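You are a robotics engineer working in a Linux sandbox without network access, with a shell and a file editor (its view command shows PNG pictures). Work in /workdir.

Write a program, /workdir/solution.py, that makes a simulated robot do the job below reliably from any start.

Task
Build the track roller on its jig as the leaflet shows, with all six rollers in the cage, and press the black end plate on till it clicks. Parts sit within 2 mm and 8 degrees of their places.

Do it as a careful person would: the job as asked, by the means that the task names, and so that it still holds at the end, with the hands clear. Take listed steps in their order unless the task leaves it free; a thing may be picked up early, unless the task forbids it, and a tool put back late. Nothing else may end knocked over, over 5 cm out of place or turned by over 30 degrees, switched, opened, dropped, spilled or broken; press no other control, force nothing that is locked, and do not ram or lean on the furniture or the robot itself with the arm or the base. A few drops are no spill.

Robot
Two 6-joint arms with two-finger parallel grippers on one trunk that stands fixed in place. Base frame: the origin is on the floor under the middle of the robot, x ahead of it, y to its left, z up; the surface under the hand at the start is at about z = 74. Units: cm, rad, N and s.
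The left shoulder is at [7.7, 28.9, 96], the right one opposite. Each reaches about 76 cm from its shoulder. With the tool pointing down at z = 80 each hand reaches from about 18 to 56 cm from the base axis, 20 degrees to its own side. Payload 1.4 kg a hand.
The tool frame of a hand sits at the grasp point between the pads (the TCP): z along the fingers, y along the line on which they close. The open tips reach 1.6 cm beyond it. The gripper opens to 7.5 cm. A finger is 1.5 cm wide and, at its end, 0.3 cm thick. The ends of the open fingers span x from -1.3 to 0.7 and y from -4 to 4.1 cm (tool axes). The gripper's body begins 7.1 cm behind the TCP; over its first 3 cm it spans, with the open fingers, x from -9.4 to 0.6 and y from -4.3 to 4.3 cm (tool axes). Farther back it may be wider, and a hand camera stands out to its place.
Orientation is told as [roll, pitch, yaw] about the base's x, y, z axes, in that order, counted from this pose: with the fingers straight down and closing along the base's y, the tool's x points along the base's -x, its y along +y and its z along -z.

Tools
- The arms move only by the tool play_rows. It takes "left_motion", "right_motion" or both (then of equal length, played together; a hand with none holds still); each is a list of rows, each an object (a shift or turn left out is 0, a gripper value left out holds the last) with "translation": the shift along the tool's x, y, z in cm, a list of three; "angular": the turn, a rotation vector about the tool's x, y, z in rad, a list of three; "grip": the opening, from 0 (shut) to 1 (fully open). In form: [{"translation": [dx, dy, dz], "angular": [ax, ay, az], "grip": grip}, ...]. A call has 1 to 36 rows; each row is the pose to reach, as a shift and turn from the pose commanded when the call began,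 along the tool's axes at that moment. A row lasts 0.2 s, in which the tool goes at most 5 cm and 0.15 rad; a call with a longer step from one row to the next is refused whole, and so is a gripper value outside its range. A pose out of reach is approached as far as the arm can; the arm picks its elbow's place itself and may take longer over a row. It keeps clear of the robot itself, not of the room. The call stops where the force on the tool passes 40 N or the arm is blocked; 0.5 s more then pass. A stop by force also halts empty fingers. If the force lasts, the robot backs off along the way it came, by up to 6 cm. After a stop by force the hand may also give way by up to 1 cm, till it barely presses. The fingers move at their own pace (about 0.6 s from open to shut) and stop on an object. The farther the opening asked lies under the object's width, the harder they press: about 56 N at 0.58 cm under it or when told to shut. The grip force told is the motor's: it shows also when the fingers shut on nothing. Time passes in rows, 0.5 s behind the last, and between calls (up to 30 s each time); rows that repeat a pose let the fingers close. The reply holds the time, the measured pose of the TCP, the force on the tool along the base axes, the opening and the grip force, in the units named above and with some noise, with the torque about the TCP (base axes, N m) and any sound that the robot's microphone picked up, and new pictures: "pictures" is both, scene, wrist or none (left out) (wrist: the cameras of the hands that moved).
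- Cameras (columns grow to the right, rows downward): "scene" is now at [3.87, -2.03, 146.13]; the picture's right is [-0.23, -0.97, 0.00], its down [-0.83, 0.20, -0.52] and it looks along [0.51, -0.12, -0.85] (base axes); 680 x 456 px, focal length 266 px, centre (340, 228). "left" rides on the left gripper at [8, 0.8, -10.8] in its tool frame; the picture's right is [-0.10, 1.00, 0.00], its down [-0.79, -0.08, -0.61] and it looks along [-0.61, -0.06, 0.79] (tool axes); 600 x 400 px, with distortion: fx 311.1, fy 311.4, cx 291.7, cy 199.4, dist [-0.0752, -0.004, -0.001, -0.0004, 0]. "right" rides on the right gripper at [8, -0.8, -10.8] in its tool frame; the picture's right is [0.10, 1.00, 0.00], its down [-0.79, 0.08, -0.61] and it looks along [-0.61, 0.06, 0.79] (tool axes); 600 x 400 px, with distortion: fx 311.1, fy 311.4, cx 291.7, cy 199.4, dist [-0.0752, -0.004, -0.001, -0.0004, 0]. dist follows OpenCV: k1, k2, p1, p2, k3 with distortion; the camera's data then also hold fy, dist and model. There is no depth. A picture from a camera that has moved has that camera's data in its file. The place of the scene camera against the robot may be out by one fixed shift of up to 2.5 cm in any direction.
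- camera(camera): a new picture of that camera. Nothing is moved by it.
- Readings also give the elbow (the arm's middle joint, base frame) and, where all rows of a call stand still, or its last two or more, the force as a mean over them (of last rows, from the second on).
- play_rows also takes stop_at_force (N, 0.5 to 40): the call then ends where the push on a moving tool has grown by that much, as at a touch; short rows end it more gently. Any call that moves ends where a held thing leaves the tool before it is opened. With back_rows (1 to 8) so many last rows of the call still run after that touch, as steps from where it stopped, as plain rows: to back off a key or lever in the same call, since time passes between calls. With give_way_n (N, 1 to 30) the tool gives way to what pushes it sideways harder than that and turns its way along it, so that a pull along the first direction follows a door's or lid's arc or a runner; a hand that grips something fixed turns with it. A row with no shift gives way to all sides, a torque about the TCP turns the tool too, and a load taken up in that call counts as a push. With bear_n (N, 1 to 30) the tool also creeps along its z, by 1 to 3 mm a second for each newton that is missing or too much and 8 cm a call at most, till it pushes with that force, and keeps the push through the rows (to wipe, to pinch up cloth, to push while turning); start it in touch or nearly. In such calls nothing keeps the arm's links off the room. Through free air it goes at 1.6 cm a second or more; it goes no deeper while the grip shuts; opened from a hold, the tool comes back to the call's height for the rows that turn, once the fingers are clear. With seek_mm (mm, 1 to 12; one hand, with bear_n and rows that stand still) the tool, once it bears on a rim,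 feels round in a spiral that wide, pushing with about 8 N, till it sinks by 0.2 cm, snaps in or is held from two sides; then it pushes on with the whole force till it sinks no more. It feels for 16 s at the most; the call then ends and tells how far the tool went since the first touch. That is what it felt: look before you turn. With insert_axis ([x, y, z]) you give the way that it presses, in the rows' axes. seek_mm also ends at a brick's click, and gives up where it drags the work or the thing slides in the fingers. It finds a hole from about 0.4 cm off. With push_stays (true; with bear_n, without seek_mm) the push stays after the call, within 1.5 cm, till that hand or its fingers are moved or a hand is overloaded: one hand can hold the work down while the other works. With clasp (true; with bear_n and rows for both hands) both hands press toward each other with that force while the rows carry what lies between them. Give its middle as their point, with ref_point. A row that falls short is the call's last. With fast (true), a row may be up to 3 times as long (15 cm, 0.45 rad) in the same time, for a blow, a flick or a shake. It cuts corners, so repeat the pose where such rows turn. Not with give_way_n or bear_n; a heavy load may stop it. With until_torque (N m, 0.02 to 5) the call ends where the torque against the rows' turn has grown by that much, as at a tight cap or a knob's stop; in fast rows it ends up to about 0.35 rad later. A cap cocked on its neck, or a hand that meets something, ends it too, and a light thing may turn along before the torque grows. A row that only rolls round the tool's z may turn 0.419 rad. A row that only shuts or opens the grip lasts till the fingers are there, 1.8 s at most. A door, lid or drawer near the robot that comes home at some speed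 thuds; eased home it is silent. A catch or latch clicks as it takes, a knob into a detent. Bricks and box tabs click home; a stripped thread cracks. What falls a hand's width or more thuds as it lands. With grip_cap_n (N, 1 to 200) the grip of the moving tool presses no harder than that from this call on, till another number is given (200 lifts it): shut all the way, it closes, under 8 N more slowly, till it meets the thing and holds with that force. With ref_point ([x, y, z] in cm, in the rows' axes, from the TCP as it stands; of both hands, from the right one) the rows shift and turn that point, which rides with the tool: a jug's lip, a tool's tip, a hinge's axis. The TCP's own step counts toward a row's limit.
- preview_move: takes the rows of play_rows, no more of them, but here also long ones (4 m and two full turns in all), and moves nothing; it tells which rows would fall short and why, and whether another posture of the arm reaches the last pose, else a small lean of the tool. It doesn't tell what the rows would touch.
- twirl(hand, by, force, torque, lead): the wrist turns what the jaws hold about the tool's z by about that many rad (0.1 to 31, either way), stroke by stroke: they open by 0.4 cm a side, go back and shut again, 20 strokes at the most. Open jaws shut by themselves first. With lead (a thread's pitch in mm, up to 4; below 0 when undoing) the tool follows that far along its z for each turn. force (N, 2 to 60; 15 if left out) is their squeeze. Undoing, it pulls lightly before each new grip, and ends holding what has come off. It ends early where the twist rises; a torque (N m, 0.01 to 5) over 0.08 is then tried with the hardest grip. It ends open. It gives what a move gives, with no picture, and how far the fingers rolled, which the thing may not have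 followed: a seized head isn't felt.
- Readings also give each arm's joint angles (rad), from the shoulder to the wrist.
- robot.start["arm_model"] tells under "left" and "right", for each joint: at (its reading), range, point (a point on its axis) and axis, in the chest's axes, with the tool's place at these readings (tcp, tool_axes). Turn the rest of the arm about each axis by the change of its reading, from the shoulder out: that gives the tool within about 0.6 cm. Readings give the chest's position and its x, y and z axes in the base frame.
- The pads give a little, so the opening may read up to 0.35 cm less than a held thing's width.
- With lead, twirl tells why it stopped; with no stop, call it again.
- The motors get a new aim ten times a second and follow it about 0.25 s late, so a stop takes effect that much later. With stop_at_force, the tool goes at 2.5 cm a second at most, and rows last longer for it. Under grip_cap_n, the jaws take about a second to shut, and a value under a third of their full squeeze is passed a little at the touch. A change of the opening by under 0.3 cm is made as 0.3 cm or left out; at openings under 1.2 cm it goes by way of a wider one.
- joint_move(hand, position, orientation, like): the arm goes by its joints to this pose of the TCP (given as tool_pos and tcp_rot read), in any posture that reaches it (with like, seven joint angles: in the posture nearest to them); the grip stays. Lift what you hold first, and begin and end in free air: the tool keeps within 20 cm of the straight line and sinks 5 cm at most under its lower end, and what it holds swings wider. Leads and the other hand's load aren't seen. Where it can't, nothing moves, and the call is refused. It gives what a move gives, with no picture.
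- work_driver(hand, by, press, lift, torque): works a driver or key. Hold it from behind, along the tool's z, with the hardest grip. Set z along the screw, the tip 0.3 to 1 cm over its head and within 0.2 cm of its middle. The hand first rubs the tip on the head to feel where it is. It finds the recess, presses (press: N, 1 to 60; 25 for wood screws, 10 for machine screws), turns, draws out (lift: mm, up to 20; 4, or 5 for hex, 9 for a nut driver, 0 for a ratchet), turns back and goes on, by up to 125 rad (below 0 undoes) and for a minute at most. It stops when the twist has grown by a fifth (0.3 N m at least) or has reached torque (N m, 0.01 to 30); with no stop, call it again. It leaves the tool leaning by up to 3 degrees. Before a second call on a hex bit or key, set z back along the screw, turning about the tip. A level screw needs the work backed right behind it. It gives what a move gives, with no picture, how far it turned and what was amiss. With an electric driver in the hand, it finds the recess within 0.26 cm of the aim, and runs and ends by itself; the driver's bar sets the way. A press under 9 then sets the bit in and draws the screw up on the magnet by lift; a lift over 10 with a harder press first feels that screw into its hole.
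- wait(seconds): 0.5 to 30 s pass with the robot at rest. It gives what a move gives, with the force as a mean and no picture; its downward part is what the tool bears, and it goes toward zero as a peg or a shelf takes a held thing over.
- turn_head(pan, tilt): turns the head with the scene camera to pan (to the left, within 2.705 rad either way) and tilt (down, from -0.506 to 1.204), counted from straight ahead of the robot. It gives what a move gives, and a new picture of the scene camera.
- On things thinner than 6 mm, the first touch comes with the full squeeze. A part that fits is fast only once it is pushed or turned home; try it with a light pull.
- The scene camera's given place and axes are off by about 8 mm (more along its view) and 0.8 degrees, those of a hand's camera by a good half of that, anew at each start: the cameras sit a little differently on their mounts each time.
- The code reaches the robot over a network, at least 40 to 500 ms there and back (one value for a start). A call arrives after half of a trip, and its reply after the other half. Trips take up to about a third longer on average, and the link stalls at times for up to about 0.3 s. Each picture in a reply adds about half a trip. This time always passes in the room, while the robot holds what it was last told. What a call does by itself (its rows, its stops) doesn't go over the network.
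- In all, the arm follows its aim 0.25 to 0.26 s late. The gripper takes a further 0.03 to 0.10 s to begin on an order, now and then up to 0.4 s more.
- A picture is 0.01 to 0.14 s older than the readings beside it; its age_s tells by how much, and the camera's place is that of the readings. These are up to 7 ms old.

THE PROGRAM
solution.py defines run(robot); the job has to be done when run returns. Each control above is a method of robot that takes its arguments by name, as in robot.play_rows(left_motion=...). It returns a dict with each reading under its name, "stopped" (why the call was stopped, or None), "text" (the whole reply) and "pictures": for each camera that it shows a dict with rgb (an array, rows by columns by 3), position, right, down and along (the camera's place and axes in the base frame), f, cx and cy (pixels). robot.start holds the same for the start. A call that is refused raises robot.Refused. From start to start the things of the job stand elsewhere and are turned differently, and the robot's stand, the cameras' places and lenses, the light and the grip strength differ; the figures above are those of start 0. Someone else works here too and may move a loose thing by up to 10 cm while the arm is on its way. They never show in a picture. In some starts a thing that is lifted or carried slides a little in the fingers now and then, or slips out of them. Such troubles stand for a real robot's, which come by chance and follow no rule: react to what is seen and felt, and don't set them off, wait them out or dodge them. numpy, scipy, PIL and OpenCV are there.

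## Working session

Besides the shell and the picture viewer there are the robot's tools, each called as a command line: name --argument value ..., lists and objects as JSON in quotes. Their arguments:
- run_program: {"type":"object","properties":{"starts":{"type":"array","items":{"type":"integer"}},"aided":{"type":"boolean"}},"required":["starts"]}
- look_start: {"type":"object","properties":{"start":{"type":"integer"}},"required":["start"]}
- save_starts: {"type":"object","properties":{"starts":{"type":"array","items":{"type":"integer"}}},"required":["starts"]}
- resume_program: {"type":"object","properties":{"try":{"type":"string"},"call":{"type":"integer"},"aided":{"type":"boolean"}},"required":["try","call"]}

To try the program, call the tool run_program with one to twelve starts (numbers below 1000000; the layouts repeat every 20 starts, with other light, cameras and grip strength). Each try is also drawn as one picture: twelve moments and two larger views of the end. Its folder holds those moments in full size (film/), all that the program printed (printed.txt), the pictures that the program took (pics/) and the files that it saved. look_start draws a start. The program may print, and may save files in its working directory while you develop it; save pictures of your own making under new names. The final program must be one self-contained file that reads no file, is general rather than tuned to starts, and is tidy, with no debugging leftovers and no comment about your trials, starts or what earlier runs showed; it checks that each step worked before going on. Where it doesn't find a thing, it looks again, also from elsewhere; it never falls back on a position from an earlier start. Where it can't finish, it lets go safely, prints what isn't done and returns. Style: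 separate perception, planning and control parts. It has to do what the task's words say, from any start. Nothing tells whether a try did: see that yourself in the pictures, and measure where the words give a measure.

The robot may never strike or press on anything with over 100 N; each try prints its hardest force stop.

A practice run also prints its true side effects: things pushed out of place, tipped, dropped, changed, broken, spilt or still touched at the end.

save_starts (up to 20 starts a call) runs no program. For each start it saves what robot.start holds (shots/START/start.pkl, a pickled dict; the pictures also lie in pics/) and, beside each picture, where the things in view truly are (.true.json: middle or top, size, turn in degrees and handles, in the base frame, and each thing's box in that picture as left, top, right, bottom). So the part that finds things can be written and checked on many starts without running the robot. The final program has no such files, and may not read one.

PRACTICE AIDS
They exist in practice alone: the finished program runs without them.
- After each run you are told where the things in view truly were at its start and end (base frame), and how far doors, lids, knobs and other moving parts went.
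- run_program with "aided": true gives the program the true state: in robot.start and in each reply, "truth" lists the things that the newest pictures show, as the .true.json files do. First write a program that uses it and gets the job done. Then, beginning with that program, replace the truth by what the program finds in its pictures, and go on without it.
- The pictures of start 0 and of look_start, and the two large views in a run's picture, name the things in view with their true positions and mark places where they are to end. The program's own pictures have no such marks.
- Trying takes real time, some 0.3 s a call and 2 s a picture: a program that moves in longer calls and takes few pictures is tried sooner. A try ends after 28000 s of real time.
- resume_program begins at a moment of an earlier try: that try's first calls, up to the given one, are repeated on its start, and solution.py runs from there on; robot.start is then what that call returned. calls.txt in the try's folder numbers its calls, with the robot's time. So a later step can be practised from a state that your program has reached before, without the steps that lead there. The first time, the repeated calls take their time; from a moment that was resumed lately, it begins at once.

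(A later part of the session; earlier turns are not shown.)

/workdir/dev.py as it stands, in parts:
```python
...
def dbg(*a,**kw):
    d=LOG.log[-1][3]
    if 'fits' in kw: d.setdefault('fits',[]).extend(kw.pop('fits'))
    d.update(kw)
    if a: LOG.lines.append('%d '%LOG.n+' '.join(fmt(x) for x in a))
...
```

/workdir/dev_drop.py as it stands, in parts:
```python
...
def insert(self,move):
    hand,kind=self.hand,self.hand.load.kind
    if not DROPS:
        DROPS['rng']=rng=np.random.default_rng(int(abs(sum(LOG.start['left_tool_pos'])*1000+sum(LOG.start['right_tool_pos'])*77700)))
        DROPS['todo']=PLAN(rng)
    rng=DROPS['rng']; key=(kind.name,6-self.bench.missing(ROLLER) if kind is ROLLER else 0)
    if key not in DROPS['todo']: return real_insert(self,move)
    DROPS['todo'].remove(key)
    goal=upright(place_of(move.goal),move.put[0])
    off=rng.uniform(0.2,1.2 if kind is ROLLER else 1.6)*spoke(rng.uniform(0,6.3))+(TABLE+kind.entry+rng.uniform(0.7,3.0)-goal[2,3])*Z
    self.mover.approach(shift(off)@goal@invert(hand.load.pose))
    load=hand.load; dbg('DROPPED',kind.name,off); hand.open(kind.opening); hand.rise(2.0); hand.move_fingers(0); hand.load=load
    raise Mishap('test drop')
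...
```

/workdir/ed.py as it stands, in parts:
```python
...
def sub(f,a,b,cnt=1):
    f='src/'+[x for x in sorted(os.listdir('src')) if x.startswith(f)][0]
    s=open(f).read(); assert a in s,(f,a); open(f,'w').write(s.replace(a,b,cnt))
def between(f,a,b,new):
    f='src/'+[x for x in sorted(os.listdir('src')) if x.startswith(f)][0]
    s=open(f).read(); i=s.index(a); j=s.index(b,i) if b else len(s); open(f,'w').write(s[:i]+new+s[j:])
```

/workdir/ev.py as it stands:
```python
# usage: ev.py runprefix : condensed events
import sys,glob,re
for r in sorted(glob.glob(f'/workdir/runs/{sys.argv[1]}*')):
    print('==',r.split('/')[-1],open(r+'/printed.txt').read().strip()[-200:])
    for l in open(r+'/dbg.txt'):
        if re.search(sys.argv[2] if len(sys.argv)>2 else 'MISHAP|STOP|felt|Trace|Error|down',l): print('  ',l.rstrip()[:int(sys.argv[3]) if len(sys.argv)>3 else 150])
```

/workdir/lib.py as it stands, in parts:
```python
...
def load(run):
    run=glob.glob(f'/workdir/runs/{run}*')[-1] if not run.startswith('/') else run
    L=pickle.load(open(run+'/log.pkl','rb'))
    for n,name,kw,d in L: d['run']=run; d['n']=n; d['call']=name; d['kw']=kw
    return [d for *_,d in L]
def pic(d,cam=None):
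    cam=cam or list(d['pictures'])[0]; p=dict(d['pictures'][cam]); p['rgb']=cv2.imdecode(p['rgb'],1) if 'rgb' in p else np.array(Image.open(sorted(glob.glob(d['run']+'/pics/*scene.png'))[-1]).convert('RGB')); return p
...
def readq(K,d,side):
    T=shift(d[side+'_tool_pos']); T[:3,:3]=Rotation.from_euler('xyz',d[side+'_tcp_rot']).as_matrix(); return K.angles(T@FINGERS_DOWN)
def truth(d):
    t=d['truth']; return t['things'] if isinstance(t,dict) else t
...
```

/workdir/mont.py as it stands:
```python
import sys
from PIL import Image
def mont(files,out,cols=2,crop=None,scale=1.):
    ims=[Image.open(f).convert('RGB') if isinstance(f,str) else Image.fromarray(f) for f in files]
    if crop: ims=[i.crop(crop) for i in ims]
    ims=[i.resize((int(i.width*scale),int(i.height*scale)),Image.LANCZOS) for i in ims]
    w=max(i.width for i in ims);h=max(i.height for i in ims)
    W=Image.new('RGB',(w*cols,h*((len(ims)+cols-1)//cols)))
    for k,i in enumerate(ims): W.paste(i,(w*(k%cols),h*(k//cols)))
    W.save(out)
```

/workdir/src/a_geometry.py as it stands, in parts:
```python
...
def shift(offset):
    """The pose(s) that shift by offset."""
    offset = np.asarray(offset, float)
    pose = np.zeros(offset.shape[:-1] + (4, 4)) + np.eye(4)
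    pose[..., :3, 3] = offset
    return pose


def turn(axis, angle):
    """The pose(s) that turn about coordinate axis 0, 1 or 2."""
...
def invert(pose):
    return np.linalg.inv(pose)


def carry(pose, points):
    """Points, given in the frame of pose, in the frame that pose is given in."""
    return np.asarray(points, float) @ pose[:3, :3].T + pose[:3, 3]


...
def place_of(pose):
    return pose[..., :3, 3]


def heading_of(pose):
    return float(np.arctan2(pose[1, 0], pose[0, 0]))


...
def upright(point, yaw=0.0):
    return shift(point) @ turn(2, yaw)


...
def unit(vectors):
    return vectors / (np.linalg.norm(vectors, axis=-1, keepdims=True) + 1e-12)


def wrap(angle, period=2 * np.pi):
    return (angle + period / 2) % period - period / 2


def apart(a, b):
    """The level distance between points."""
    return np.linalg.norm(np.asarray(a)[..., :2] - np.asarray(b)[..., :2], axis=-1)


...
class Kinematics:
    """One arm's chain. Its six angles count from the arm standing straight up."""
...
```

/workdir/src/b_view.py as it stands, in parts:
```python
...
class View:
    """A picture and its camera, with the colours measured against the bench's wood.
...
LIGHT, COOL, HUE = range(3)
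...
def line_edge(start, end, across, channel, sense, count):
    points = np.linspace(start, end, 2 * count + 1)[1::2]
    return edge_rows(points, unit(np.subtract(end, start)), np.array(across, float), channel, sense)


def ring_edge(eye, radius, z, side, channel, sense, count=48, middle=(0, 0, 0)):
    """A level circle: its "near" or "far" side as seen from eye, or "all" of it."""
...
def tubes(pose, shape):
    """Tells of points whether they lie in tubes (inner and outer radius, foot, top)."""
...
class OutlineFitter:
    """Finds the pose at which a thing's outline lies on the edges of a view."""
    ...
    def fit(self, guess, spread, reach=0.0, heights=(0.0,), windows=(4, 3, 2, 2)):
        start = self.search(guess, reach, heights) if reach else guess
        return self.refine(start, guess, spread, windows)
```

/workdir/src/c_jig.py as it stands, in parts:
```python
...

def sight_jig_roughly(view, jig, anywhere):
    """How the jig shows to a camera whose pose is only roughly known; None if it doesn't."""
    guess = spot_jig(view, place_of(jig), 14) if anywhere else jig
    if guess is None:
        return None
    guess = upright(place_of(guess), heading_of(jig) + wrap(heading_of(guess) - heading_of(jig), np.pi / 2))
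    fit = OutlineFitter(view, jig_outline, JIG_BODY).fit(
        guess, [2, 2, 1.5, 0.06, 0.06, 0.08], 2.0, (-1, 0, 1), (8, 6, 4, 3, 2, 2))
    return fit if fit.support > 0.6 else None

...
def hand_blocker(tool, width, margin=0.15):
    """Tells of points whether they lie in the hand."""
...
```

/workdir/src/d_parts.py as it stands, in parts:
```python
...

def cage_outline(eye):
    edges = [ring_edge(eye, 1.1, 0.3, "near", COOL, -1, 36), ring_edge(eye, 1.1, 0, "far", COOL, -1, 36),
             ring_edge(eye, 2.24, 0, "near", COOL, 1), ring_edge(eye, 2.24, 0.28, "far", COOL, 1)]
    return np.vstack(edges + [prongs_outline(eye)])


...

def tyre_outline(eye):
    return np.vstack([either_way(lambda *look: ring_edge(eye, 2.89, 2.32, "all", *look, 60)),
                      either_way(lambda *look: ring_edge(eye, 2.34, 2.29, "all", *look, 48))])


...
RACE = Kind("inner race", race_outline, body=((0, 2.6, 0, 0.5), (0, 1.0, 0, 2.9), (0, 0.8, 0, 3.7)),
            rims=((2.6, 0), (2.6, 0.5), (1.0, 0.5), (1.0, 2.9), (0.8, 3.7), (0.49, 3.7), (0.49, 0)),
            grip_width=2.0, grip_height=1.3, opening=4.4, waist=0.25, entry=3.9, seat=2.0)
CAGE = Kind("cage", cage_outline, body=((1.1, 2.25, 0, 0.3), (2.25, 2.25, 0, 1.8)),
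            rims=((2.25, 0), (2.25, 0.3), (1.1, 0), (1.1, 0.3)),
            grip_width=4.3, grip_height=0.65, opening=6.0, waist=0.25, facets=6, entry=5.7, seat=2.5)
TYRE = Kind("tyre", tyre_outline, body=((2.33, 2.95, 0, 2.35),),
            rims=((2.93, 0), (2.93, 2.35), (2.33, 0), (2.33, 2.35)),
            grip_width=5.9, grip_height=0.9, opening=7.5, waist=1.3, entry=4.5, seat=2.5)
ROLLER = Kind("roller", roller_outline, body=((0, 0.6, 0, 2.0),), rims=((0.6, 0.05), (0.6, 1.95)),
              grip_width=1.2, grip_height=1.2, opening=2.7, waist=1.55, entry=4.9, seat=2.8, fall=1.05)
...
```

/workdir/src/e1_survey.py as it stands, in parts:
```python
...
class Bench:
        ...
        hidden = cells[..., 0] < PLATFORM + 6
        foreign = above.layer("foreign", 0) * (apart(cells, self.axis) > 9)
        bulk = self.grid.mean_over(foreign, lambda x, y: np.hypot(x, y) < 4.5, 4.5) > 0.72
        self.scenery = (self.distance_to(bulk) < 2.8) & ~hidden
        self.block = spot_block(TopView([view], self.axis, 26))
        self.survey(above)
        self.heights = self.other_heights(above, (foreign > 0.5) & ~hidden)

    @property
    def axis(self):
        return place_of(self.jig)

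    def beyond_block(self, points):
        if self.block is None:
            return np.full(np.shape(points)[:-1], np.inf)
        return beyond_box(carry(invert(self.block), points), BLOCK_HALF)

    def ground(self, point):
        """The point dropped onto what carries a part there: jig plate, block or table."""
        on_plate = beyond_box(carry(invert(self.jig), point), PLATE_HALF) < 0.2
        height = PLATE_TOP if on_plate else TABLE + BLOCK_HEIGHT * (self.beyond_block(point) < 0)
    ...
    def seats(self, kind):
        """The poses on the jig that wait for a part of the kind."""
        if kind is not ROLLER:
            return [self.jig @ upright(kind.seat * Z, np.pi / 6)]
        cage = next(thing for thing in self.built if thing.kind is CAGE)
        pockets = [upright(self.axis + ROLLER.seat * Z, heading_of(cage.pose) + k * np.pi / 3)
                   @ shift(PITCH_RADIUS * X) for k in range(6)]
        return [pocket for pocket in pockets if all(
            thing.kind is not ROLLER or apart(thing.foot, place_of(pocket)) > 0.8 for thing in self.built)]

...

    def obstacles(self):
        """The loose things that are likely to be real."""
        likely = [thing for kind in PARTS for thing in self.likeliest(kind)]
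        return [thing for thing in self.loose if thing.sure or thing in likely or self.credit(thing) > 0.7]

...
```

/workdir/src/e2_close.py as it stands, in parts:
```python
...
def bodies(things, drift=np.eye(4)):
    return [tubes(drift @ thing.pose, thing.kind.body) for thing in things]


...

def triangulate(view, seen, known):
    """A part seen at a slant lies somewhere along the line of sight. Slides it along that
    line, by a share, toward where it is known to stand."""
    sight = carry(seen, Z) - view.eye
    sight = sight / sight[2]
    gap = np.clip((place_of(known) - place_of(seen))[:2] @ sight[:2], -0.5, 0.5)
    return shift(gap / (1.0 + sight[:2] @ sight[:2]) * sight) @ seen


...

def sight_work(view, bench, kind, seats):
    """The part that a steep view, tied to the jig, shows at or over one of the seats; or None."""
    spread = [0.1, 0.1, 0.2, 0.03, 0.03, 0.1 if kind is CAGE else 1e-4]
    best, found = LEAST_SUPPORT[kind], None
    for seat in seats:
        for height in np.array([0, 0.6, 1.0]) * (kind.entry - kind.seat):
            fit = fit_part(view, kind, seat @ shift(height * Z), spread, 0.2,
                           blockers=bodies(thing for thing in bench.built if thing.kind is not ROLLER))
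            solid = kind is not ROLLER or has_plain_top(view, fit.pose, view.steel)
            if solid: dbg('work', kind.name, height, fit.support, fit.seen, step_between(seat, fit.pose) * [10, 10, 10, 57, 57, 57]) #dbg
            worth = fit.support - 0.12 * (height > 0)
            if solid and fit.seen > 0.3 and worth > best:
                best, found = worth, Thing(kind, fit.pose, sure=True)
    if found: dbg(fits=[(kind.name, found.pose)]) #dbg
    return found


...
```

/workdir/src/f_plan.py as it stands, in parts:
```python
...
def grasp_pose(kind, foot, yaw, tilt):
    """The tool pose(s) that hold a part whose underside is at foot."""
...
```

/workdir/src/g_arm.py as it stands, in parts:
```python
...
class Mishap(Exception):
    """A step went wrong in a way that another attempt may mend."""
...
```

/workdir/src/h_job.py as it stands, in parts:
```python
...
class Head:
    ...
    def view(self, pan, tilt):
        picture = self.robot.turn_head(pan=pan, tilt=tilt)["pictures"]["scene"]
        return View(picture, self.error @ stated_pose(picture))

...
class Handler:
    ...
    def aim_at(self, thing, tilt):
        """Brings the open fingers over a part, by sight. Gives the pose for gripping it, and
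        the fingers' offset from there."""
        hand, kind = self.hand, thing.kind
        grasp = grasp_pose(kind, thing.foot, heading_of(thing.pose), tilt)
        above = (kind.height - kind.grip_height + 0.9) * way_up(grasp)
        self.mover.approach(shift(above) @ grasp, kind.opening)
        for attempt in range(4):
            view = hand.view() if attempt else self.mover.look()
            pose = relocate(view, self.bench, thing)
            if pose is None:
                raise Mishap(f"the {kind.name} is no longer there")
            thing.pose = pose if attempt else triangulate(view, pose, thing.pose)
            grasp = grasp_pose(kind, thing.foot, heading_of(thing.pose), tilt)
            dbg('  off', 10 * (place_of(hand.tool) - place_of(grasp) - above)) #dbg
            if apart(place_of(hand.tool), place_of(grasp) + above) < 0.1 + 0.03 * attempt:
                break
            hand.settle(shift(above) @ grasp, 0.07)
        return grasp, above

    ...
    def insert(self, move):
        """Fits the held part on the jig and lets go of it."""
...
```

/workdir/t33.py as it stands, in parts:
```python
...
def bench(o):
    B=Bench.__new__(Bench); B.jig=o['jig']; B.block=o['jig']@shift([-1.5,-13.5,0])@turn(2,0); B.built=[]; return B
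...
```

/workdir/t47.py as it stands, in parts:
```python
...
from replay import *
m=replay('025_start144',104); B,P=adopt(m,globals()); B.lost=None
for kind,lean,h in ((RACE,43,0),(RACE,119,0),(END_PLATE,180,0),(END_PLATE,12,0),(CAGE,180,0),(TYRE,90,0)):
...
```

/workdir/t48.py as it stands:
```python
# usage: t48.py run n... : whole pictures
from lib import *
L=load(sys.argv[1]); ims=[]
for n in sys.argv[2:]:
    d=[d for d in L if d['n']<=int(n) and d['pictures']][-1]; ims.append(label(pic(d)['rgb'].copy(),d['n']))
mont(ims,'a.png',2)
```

```bash
cd /workdir && cat > t51.py <<'E'
from lib import *
def tips_outline(eye):
    edges=[]
    for prong in turn(2,(np.arange(6)+0.5)*np.pi/3):
        top = carry(prong, [(2.1, 0.25, 1.8), (2.1, -0.25, 1.8), (1.42, 0, 1.8)])
        for k in (0,2):
            out = np.cross(Z, top[k] - top[k - 1])
            edges += [line_edge(top[k - 1], top[k], out, LIGHT, 0, 4)]
    return np.vstack(edges)
def job(r):
    L=load(r); b=[t for d in L if 'truth' in d for t in truth(d) if t['name']=='roller block'][0]; out=[]
    for d in L:
        if not(d.get('load') and d['load'][0]=='roller' and any(n=='tyre' for n,_ in d.get('fits',[]))): continue
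        J=[p for n,p in d['fits'] if n=='jig'][-1]; c=[t for t in truth(d) if t['name']=='brass cage']
        if not c: continue
        yaw=wrap(np.radians(c[0]['yaw']-b['yaw']-90)-np.pi/6,np.pi/3)
        v=View(pic(d),d['pose'],[hand_blocker(d['tool'],d['width']+0.1)])
        bl=[tubes(J@shift(k.seat*Z),k.body) for k in (RACE,TYRE)]+[tubes(d['tool']@d['load'][1],ROLLER.body)]
        row=[np.degrees(yaw)]
        for o in (prongs_outline,tips_outline):
            F=OutlineFitter(v,o,(),bl); g=J@upright(2.5*Z,np.pi/6)
            f=max((F.fit(g@turn(2,a),[0.05,0.05,0.01,0.002,0.002,0.1],windows=(3,2,2)) for a in (0,-0.12,0.12)),key=lambda f:f.support)
            row+=[np.degrees(wrap(heading_of(invert(g)@f.pose)-yaw,np.pi/3)),f.support,f.seen]
        # brass tips
        an=np.radians(np.arange(-30,30,1.0)); pts=np.array([(x,y,1.8) for x,y in ((1.7,0),(1.85,0.06),(1.85,-0.06),(2.0,0.12),(2.0,-0.12),(2,0))])
        out.append(row)
    return r[-12:],np.array(out)
if __name__=='__main__':
    from multiprocessing import Pool
    with Pool() as p:
        for r,a in p.map(job,sorted(glob.glob('/workdir/runs/025*')+glob.glob('/workdir/runs/027*')),1):
            if len(a): print(r,len(a),'true %.1f..%.1f'%(a[:,0].min(),a[:,0].max()),' | '.join('err med %.1f p90 %.1f max %.1f sup %.2f min %.2f seen %.2f'%(np.median(a[:,k]),np.percentile(abs(a[:,k]),90),abs(a[:,k]).max(),np.median(a[:,k+1]),a[:,k+1].min(),np.median(a[:,k+2])) for k in (1,4)))
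E
nproc; time python t51.py
```

```text
2
025_start104 18 true 0.0..0.0 err med 0.3 p90 0.6 max 0.8 sup 0.57 min 0.49 seen 0.83 | err med 0.3 p90 0.4 max 0.5 sup 0.96 min 0.83 seen 1.00
025_start120 23 true 0.0..1.0 err med -0.2 p90 0.6 max 8.3 sup 0.57 min 0.38 seen 0.82 | err med 0.1 p90 0.4 max 0.4 sup 0.83 min 0.66 seen 0.96
025_start121 21 true -1.0..0.0 err med 0.1 p90 0.7 max 4.2 sup 0.53 min 0.42 seen 0.81 | err med 0.1 p90 0.4 max 0.6 sup 0.84 min 0.73 seen 0.96
025_start122 18 true 1.0..2.0 err med 0.2 p90 1.2 max 2.9 sup 0.52 min 0.47 seen 0.82 | err med 0.1 p90 0.6 max 0.8 sup 0.90 min 0.71 seen 1.00
025_start125 18 true 0.0..0.0 err med -0.0 p90 1.4 max 3.9 sup 0.49 min 0.34 seen 0.78 | err med -0.1 p90 0.7 max 0.9 sup 0.80 min 0.52 seen 0.92
025_start126 15 true -1.0..-1.0 err med -0.1 p90 0.9 max 4.0 sup 0.60 min 0.45 seen 0.82 | err med -0.2 p90 0.4 max 0.6 sup 0.93 min 0.80 seen 1.00
025_start127 13 true -0.0..-0.0 err med -0.0 p90 0.6 max 2.5 sup 0.51 min 0.46 seen 0.81 | err med 0.0 p90 0.3 max 0.4 sup 0.89 min 0.77 seen 0.96
025_start130 22 true 0.0..1.0 err med -0.3 p90 1.4 max 7.9 sup 0.53 min 0.39 seen 0.82 | err med -0.2 p90 0.6 max 1.1 sup 0.86 min 0.51 seen 1.00
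025_start131 20 true 0.0..1.0 err med -0.1 p90 6.9 max 7.9 sup 0.48 min 0.39 seen 0.81 | err med 0.0 p90 0.5 max 8.2 sup 0.77 min 0.35 seen 0.96
027_start240 206 true -19.0..-2.0 err med 7.5 p90 13.8 max 26.3 sup 0.41 min 0.29 seen 0.75 | err med 8.2 p90 12.5 max 22.0 sup 0.44 min 0.27 seen 0.94
027_start241 12 true -5.0..-2.0 err med -0.3 p90 2.1 max 2.5 sup 0.52 min 0.42 seen 0.82 | err med -0.2 p90 0.8 max 1.0 sup 0.85 min 0.53 seen 1.00
027_start249 18 true 2.0..2.0 err med 0.1 p90 2.1 max 2.3 sup 0.55 min 0.40 seen 0.83 | err med -0.1 p90 0.6 max 1.1 sup 0.85 min 0.52 seen 1.00
027_start255 22 true -1.0..7.0 err med -0.1 p90 2.8 max 11.1 sup 0.53 min 0.37 seen 0.82 | err med -0.2 p90 0.6 max 1.8 sup 0.87 min 0.50 seen 0.98
real	0m22.050s
user	0m32.806s
sys	0m0.898s
```

```bash
cd /workdir && python ev.py 027_start240 '.' 170 | awk '$1>=707 && $1<=724' | grep -v work; python - <<'E'
import sys; sys.path.insert(0,'/workdir')
from lib import *
L=load('027_start240')
for d in L[712:726]: print(d['n'],d['right_tool_pos'],d['right_contact_force'],d['right_wrist_torque'],d['right_width'],len(d['kw'].get('right_motion',[])))
seen={}
for d in L:
    if 'truth' in d:
        for t in truth(d):
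            if 'type' in t['name'] and 'block' in t['name']:
                k=(t['name'],tuple(t['centre']),t['yaw'])
                if k not in seen: seen[k]=d['n']; print(d['n'],t)
E
python t48.py 027_start240 712 716 719 722
```

```text
   707 jig 0.89 0.45 [0.4 -0.4 -0.4 0.2 0.1 0.0]
   707 jig 0.89 0.46 [0.4 -0.4 -0.4 0.2 0.1 0.0]
   707 rummage roller 0.33 [[0.33 [-2.5 -2.3 1.7] 0.86]]
   707 TAKE roller [40.9 -8.9 74.7] right 5.10 [40.0 50.0] [80.0 50.0]
   711 jig 0.78 0.69 [-1.0 -0.8 -1.2 0.1 0.2 0.1]
   711 locate roller 0.42 1.00 [-2.8 -0.5 -0.0]
   711   off [4.2 1.5 2.6]
   713 locate roller 0.83 0.62 [6.7 0.4 0.0]
   713   off [-5.4 -4.2 -0.2]
   715 locate roller 0.40 1.00 [-6.9 -0.1 -0.0]
   715   off [4.7 4.4 2.8]
   719 locate roller 0.86 0.58 [7.6 0.5 0.0]
   719   off [-6.3 -5.4 -0.4]
   723 STOPPED stopped in row 6 (right hand): the force on the tool passed its limit at 44 N (the readings are from after the stop); the commanded pose is now the measured o
   723 MISHAP the right arm was stopped: stopped in row 6 (right hand): the force on the tool passed its limit at 44 N (the readings are from after the stop); the commanded 
712 [40.05, -8.98, 79.58] [0.8, -0.3, 0.8] [-0.03, 0.05, 0.04] 2.72 16
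713 [40.05, -8.98, 79.59] [0.1, -0.1, 1.6] [-0.02, 0.02, 0.0] 2.72 1
714 [40.54, -8.56, 79.89] [-2.1, -2.5, 4.6] [0.02, -0.02, 0.07] 2.72 16
715 [40.53, -8.56, 79.89] [-1.9, -2.7, 5.2] [0.03, 0.04, 0.06] 2.72 1
716 [40.21, -9.02, 79.35] [-0.2, 0.4, 0.8] [-0.01, 0.04, 0.02] 2.72 16
717 [40.01, -8.93, 79.57] [0.6, -0.7, 1.3] [-0.03, -0.03, 0.04] 2.72 16
718 [39.98, -9.03, 79.55] [0.5, -0.2, 1.5] [-0.05, 0.04, 0.01] 2.72 16
719 [39.99, -9.02, 79.56] [-0.2, 0.1, 0.7] [-0.02, 0.02, 0.01] 2.72 1
720 [40.55, -8.51, 79.92] [-2.3, -2.7, 5.3] [0.02, 0.03, 0.01] 2.72 16
721 [40.68, -8.53, 80.03] [-7.7, -6.0, 10.8] [0.12, 0.08, 0.12] 2.72 16
722 [40.6, -8.39, 79.99] [-7.8, -5.4, 12.3] [0.01, -0.06, 0.01] 2.72 16
723 [40.62, -8.43, 80.02] [-7.8, -4.6, 8.9] [0.04, -0.1, 0.02] 2.72 6
724 [40.62, -8.47, 82.13] [0.4, -0.1, -1.8] [0.02, -0.03, -0.01] 2.72 6
725 [34.62, -2.78, 82.21] [-1.2, -0.9, 0.3] [0.01, -0.06, 0.04] 2.72 25
1 {'name': 'type block', 'centre': [47.3, -37.5, 75.1], 'size': [8.4, 8.8, 2.2], 'yaw': -90.0, 'tilt': 0, 'foot_top_z': [74.0, 76.2]}
2035 {'name': 'type block', 'centre': [47.0, -37.4, 75.1], 'size': [8.4, 8.8, 2.2], 'yaw': -88.0, 'tilt': 0, 'foot_top_z': [74.0, 76.2]}
2139 {'name': 'type block', 'centre': [47.3, -68.5, 75.1], 'size': [8.4, 8.8, 2.2], 'yaw': -90.0, 'tilt': 0, 'foot_top_z': [74.0, 76.2]}
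```

View /workdir/a.png

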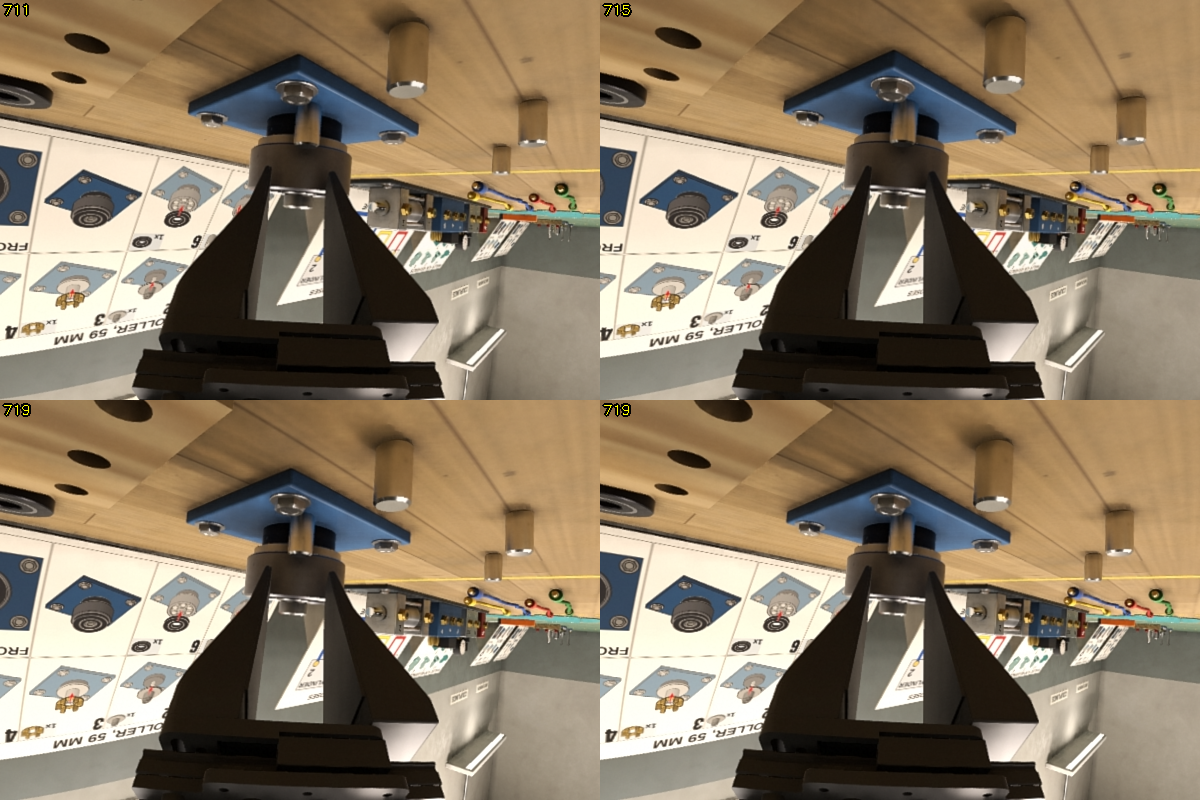

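```bash
cd /workdir && python - <<'E'
import sys; sys.path.insert(0,'/workdir')
from lib import *
L=load('027_start240')
last=0
for d in L:
    if 'truth' in d and d['pictures']:
        for t in truth(d):
            if t['name']=='type block' and abs(t['centre'][1]+37.5)<2 and t['yaw']==-90: last=d['n']
print('last ok',last)
for d in L[last:2036]:
    p=np.array(d['right_tool_pos'])
    if apart(p,[47.3,-37.5])<16: print(d['n'],p,d['right_tcp_rot'],d['right_contact_force'],d['right_width'])
E
python ev.py 027_start240 'recognise|TAKE|MISHAP' 170 | awk '$1>=1990 && $1<=2040'
```

```text
last ok 2034
2034 [ 43.25 -33.57  80.61] [-0.049, 0.449, 1.538] [-0.3, -0.6, 1.4] 7.48
2035 [ 37.69 -25.31  85.17] [0.009, 0.396, -1.307] [1.2, 0.3, 0.2] 7.48
   1991 recognise roller [21.9 -18.9 74.0] 0.55 []
   1999 recognise roller [21.8 -11.8 74.0] 0.50 []
   2003 recognise roller [21.9 -24.9 74.0] 0.49 []
   2007 recognise roller [22.1 -0.0 74.0] 0.49 []
   2012 recognise roller [50.4 -41.2 74.0] 0.95 [[0.98 [-1.4 1.4 0.0]]]
   2022 recognise roller [48.8 -34.8 74.0] 1.00 [[0.96 [0.3 -1.0 0.0]]]
   2026 recognise roller [43.0 -40.0 74.0] 1.00 [[0.97 [1.9 -0.4 0.0]]]
   2030 recognise roller [44.6 -40.2 74.0] 1.00 [[0.97 [-0.1 -0.2 0.0]]]
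   2034 recognise roller [43.4 -35.8 74.0] 0.99 [[0.98 [1.0 0.3 0.0]]]
```

```bash
cd /workdir && python - <<'E'
import sys; sys.path.insert(0,'/workdir')
from lib import *
for run,ns in (('025_start104',[342]),('027_start245',[394,402,406,412,418]),('025_start144',[204,214])):
    L=load(run); K=Kinematics(L[0],'left')
    for n in ns:
        for d in L[n-1:n+1]:
            print(run[-3:],d['n'],len(d['kw'].get('left_motion',[])),d['left_tool_pos'],d['left_tcp_rot'],readq(K,d,'left'),d['left_elbow'])
        print('    ',L[n]['text'][:300].replace('\n',' | '))
print(K.limits)
E
```

```text
104 341 18 [18.52, -13.95, 79.52] [-0.045, 0.583, 0.129] [-1.026  1.168  0.732  1.455  0.548 -1.109] [19.61, 7.5, 106.38]
104 342 18 [18.48, -13.86, 79.57] [-0.035, 0.585, 0.127] [-1.027  1.177  0.713  1.477  0.545 -1.101] [19.59, 7.4, 106.19]
     t: 932.7 | left_tool_pos: [18.48, -13.86, 79.57] | left_tcp_rot: [-0.035, 0.585, 0.127] | left_contact_force: [0.9, -2.2, -1.6] | left_wrist_torque: [-0.01, -0.01, -0.03] | left_width: 2.71 | left_grasp_force: 0.1 | left_joint angles: [1.028, 1.175, 0.0, 0.958, 1.232, 1.025, 1.103] | left_elbow: [19.59, 7.4, 106.19
245 393 1 [18.16, 14.07, 89.5] [-0.058, 0.028, -1.611] [-1.015 -0.023  1.961  1.26   0.032  0.596] [6.7, 28.8, 122.39]
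245 394 36 [16.59, 18.8, 94.59] [-0.043, 0.234, 1.258] [-0.255 -0.586  2.192  1.506  0.236 -1.522] [-6.21, 33.18, 117.99]
     t: 1128.3 | left_tool_pos: [16.59, 18.8, 94.59] | left_tcp_rot: [-0.043, 0.234, 1.258] | left_contact_force: [1.0, -1.6, 0.0] | left_wrist_torque: [0.02, -0.03, -0.02] | left_width: 7.5 | left_grasp_force: 0.1 | left_joint angles: [0.257, -0.588, 0.0, 2.431, 1.265, 1.335, 1.525] | left_elbow: [-6.21, 33.18, 117.99]
245 401 1 [17.82, 22.07, 90.73] [-0.068, -0.222, -1.602] [-0.587 -0.461  2.206  1.336  0.224  1.016] [-2.11, 35.39, 119.61]
245 402 35 [16.19, 24.61, 91.56] [-0.134, -0.119, -0.826] [-0.397 -0.506  2.207  1.389  0.171  0.432] [-3.89, 34.19, 119.11]
     t: 1154.8 | left_tool_pos: [16.19, 24.61, 91.56] | left_tcp_rot: [-0.134, -0.119, -0.826] | left_contact_force: [3.0, 0.6, -1.5] | left_wrist_torque: [-0.2, 0.21, -0.31] | left_width: 7.5 | left_grasp_force: 0.0 | left_joint angles: [0.398, -0.506, 0.0, 2.445, 1.15, 1.4, -0.431] | left_elbow: [-3.89, 34.19, 119.11]
245 405 0 [17.46, 47.85, 102.3] [-0.001, -0.129, 1.009] [ 1.001 -0.164  1.55   1.627  0.    -0.008] [4.79, 28.11, 122.01]
245 406 29 [19.41, 28.42, 95.63] [0.004, 0.021, 1.976] [ 0.237 -0.614  2.106  1.65   0.021 -1.739] [-6.9, 26.88, 117.5]
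     t: 1171.2 | left_tool_pos: [19.41, 28.42, 95.63] | left_tcp_rot: [0.004, 0.021, 1.976] | left_contact_force: [0.4, -0.6, 0.6] | left_wrist_torque: [0.0, 0.02, 0.0] | left_width: 7.5 | left_grasp_force: 0.0 | left_joint angles: [-0.237, -0.616, 0.0, 2.347, 1.408, 1.55, 1.738] | left_elbow: [-6.9, 26.88, 117.5] | left 
245 411 3 [20.06, 32.45, 92.27] [-0.014, -0.028, -1.857] [-0.105 -0.547  2.203  1.505  0.025  1.753] [-5.71, 31.2, 118.49]
245 412 14 [20.06, 32.45, 92.27] [-0.014, -0.028, -1.857] [-0.105 -0.547  2.203  1.505  0.025  1.753] [-5.71, 31.2, 118.49]
     t: 1191.2 | left_tool_pos: [20.06, 32.45, 92.27] | left_tcp_rot: [-0.014, -0.028, -1.857] | left_contact_force: [0.6, 0.2, 1.2] | left_wrist_torque: [0.04, 0.03, 0.0] | left_width: 7.5 | left_grasp_force: 0.0 | left_joint angles: [0.106, -0.548, 0.0, 2.443, 1.265, 1.546, -1.752] | left_elbow: [-5.71, 31.2, 118.49] | 
245 417 3 [18.4, 33.12, 92.36] [-0.016, -0.019, -1.328] [-0.057 -0.531  2.193  1.489  0.023  1.271] [-5.4, 30.71, 118.71]
245 418 14 [18.38, 32.99, 92.33] [-0.018, -0.019, -1.337] [-0.067 -0.531  2.195  1.49   0.023  1.271] [-5.39, 30.8, 118.7]
     t: 1209.7 | left_tool_pos: [18.38, 32.99, 92.33] | left_tcp_rot: [-0.018, -0.019, -1.337] | left_contact_force: [0.9, 0.2, 0.7] | left_wrist_torque: [0.0, 0.03, 0.0] | left_width: 7.5 | left_grasp_force: 0.0 | left_joint angles: [0.066, -0.534, 0.0, 2.435, 1.25, 1.548, -1.271] | left_elbow: [-5.39, 30.8, 118.7] | lef
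144 203 3 [18.98, 37.49, 92.33] [-0.021, 0.005, 2.548] [ 0.818 -0.559  2.211  1.468  0.002 -1.73 ] [-2.2, 21.19, 118.4]
144 204 14 [18.97, 37.49, 92.32] [-0.021, 0.005, 2.548] [ 0.819 -0.559  2.212  1.467  0.002 -1.729] [-2.2, 21.19, 118.4]
     t: 560.1 | left_tool_pos: [18.97, 37.49, 92.32] | left_tcp_rot: [-0.021, 0.005, 2.548] | left_contact_force: [1.2, 0.4, 0.0] | left_wrist_torque: [0.02, 0.0, -0.01] | left_width: 7.5 | left_grasp_force: 0.1 | left_joint angles: [-0.82, -0.562, 0.0, 2.452, 1.229, 1.567, 1.73] | left_elbow: [-2.2, 21.19, 118.4] | left 
144 213 3 [19.41, 37.79, 92.72] [-0.047, 0.03, 2.572] [ 0.833 -0.574  2.208  1.456  0.022 -1.741] [-2.29, 20.81, 118.12]
144 214 14 [19.08, 37.57, 91.93] [-0.011, 0.005, 2.583] [ 0.816 -0.547  2.222  1.455  0.003 -1.767] [-2.0, 21.39, 118.49]
     t: 595.3 | left_tool_pos: [19.08, 37.57, 91.93] | left_tcp_rot: [-0.011, 0.005, 2.583] | left_contact_force: [0.4, -1.1, 0.6] | left_wrist_torque: [0.05, 0.04, 0.08] | left_width: 7.5 | left_grasp_force: 0.2 | left_joint angles: [-0.817, -0.548, 0.0, 2.461, 1.216, 1.567, 1.766] | left_elbow: [-2.0, 21.39, 118.49] | l
[[-3.019  2.583]
 [-1.536  2.059]
 [ 0.47   2.815]
 [-1.296  1.776]
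 [-1.536  1.536]
 [-2.06   2.059]]
```

```bash
cd /workdir && python - <<'E'
import sys,re; sys.path.insert(0,'/workdir')
from lib import *
for run,ns in (('025_start104',[342]),('027_start245',[394,402,406,412,418]),('025_start144',[204,214])):
    L=load(run)
    for n in ns:
        print(run[-3:],n,[l[:330] for l in L[n]['text'].split('\n') if 'reach' in l])
print(L[0]['arm_model']['left']['range'])
E
python ev.py 025_start104 '.' 150 | awk '$1>=330 && $1<=345' | grep -v work
```

```text
104 342 ["left hand out of reach, approached as far as the arm can: row 16 (row 16: the arm would meet the robot's body; short by 0.3 cm and 0.0 rad)"]
245 394 ["left hand out of reach, approached as far as the arm can: row 33 (row 33: the arm would meet the robot's body; short by 0.3 cm and 0.105 rad)"]
245 402 ["left hand out of reach, approached as far as the arm can: row 10 (row 10: the arm would meet the robot's body; short by 0.4 cm and 0.122 rad)"]
245 406 ["left hand out of reach, approached as far as the arm can: row 27 (row 27: the arm would meet the robot's body; short by 0.9 cm and 0.052 rad)"]
245 412 ["left hand out of reach, approached as far as the arm can: row 1 (row 1: the arm would meet the robot's body; short by 0.6 cm and 0.035 rad)"]
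245 418 ["left hand out of reach, approached as far as the arm can: row 1 (row 1: the arm would meet the robot's body; short by 0.6 cm and 0.035 rad)"]
144 204 ["left hand out of reach, approached as far as the arm can: row 2 (row 2: the arm would meet the robot's body; short by 0.4 cm and 0.052 rad)"]
144 214 ["left hand out of reach, approached as far as the arm can: row 7 (row 7: the arm would meet the robot's body; short by 0.4 cm and 0.017 rad)"]
[[-2.58309, 3.01942], [-1.53589, 2.05949], [0.0, 0.0], [0.03491, 3.05433], [-1.53589, 1.53589], [0.03491, 3.10669], [-2.05949, 2.05949]]
   333 recognise roller [19.0 -13.2 74.0] 0.79 [[0.99 [0.2 0.0 0.0]]]
   333 locate roller 0.71 1.00 [-0.1 0.3 0.0]
   334 TAKE roller [19.2 -13.2 74.0] left 6.80 [10.0 -33.0] [210.0 -33.0]
   339 locate roller 0.75 0.83 [-6.0 -2.0 -0.0]
   339   off [4.7 8.5 -11.1]
   342 MISHAP the left arm was stopped: out of reach
```

```bash
cd /workdir && cat ed.py && cat > /tmp/p1.py <<'E'
import sys; sys.path.insert(0,'/workdir')
from ed import *
# triangulation
between('e2','def triangulate','def sight_jig','''def triangulate(view, seen, known):
    """A part seen at a slant lies somewhere along the line of sight: where that passes closest
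    to the point at which the part is known to stand."""
    sight = unit(carry(seen, Z) - view.eye)
    return shift((known - place_of(seen)) @ sight * sight) @ seen


''')
sub('h_','''        hand, kind = self.hand, thing.kind
        grasp = grasp_pose(kind, thing.foot, heading_of(thing.pose), tilt)''','''        hand, kind, known = self.hand, thing.kind, thing.foot
        grasp = grasp_pose(kind, known, heading_of(thing.pose), tilt)''')
sub('h_','thing.pose = pose if attempt else triangulate(view, pose, thing.pose)','thing.pose = triangulate(view, pose, known)')
sub('h_','''            if pose is None:
                raise Mishap(f"the {kind.name} is no longer there")''','''            if pose is None:
                self.bench.failures.append(known)
                raise Mishap(f"the {kind.name} is no longer there")''')
# the cage's turn
sub('d_','''def tyre_outline(eye):''','''def prong_tips_outline(eye):
    """What shows of the cage inside the tyre."""
    return np.vstack([line_edge(tip[2], tip[k], tip[k] - tip[1 - k], LIGHT, 0, 4)
                      for tip in carried(PRONGS, PRONG_TIP) for k in (0, 1)])


def tyre_outline(eye):''')
between('d_','def cage_outline','def prong_tips_outline','''PRONGS = turn(2, (np.arange(6) + 0.5) * np.pi / 3)
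PRONG_WAIST = np.array([(2.15, 0.38, 1.45), (2.15, -0.38, 1.45), (1.25, 0, 1.45)])
PRONG_TIP = np.array([(2.1, 0.25, 1.8), (2.1, -0.25, 1.8), (1.42, 0, 1.8)])


def cage_outline(eye):
    edges = [ring_edge(eye, 1.1, 0.3, "near", COOL, -1, 36), ring_edge(eye, 1.1, 0, "far", COOL, -1, 36),
             ring_edge(eye, 2.24, 0, "near", COOL, 1), ring_edge(eye, 2.24, 0.28, "far", COOL, 1)]
    for waist, tip in zip(carried(PRONGS, PRONG_WAIST), carried(PRONGS, PRONG_TIP)):
        for k in range(3):
            out = np.cross(Z, tip[k] - tip[k - 1])
            edges += [line_edge(tip[k - 1], tip[k], out, LIGHT, 0, 2),
                      line_edge(waist[k] - 1.1 * Z, waist[k], np.cross(Z, eye - waist[k]), LIGHT, 0, 3)]
            if k != 1:
                edges.append(line_edge(waist[k - 1], waist[k], out, LIGHT, 0, 2))
    return np.vstack(edges)


''')
sub('e2','''def sight_work(''','''def sight_cage(view, jig, bench, blockers=()):
    """By what angle the cage in the tyre has turned; 0 if the view doesn't tell."""
    drift = jig @ invert(bench.jig)
    cage = drift @ bench.cage.pose
    around = bodies([thing for thing in bench.built if thing.kind is not CAGE], drift)
    fitter = OutlineFitter(view, prong_tips_outline, (), around + list(blockers))
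    fit = max((fitter.fit(cage @ turn(2, angle), [0.05, 0.05, 0.01, 0.002, 0.002, 0.1], windows=(3, 2, 2))
               for angle in np.radians(np.arange(-24, 31, 6))), key=lambda fit: fit.support)
    dbg('turned', fit.support, fit.seen, 57.3 * wrap(heading_of(invert(cage) @ fit.pose), np.pi / 3)) #dbg
    return wrap(heading_of(invert(cage) @ fit.pose), np.pi / 3) * (fit.support > 0.62 and fit.seen > 0.6)


def sight_work(''')
sub('e1','''        cage = next(thing for thing in self.built if thing.kind is CAGE)
        pockets = [upright(self.axis + ROLLER.seat * Z, heading_of(cage.pose) + k * np.pi / 3)''','''        pockets = [upright(self.axis + ROLLER.seat * Z, heading_of(self.cage.pose) + k * np.pi / 3)''')
sub('e1','''    def beyond_block(self, points):''','''    @property
    def cage(self):
        return next(thing for thing in self.built if thing.kind is CAGE)

    def beyond_block(self, points):''')
sub('e1','''    def obstacles(self):''','''    def turn_cage(self, angle):
        """Takes in that the cage has turned with its rollers. Gives that motion."""
        motion = upright(self.axis, angle) @ shift(-self.axis)
        for thing in self.built:
            if thing.kind in (CAGE, ROLLER):
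                thing.pose = motion @ thing.pose
        return motion

    def obstacles(self):''')
E
python /tmp/p1.py
```

```text
import os; os.chdir('/workdir')
def sub(f,a,b,cnt=1):
    f='src/'+[x for x in sorted(os.listdir('src')) if x.startswith(f)][0]
    s=open(f).read(); assert a in s,(f,a); open(f,'w').write(s.replace(a,b,cnt))
def between(f,a,b,new):
    f='src/'+[x for x in sorted(os.listdir('src')) if x.startswith(f)][0]
    s=open(f).read(); i=s.index(a); j=s.index(b,i) if b else len(s); open(f,'w').write(s[:i]+new+s[j:])
```

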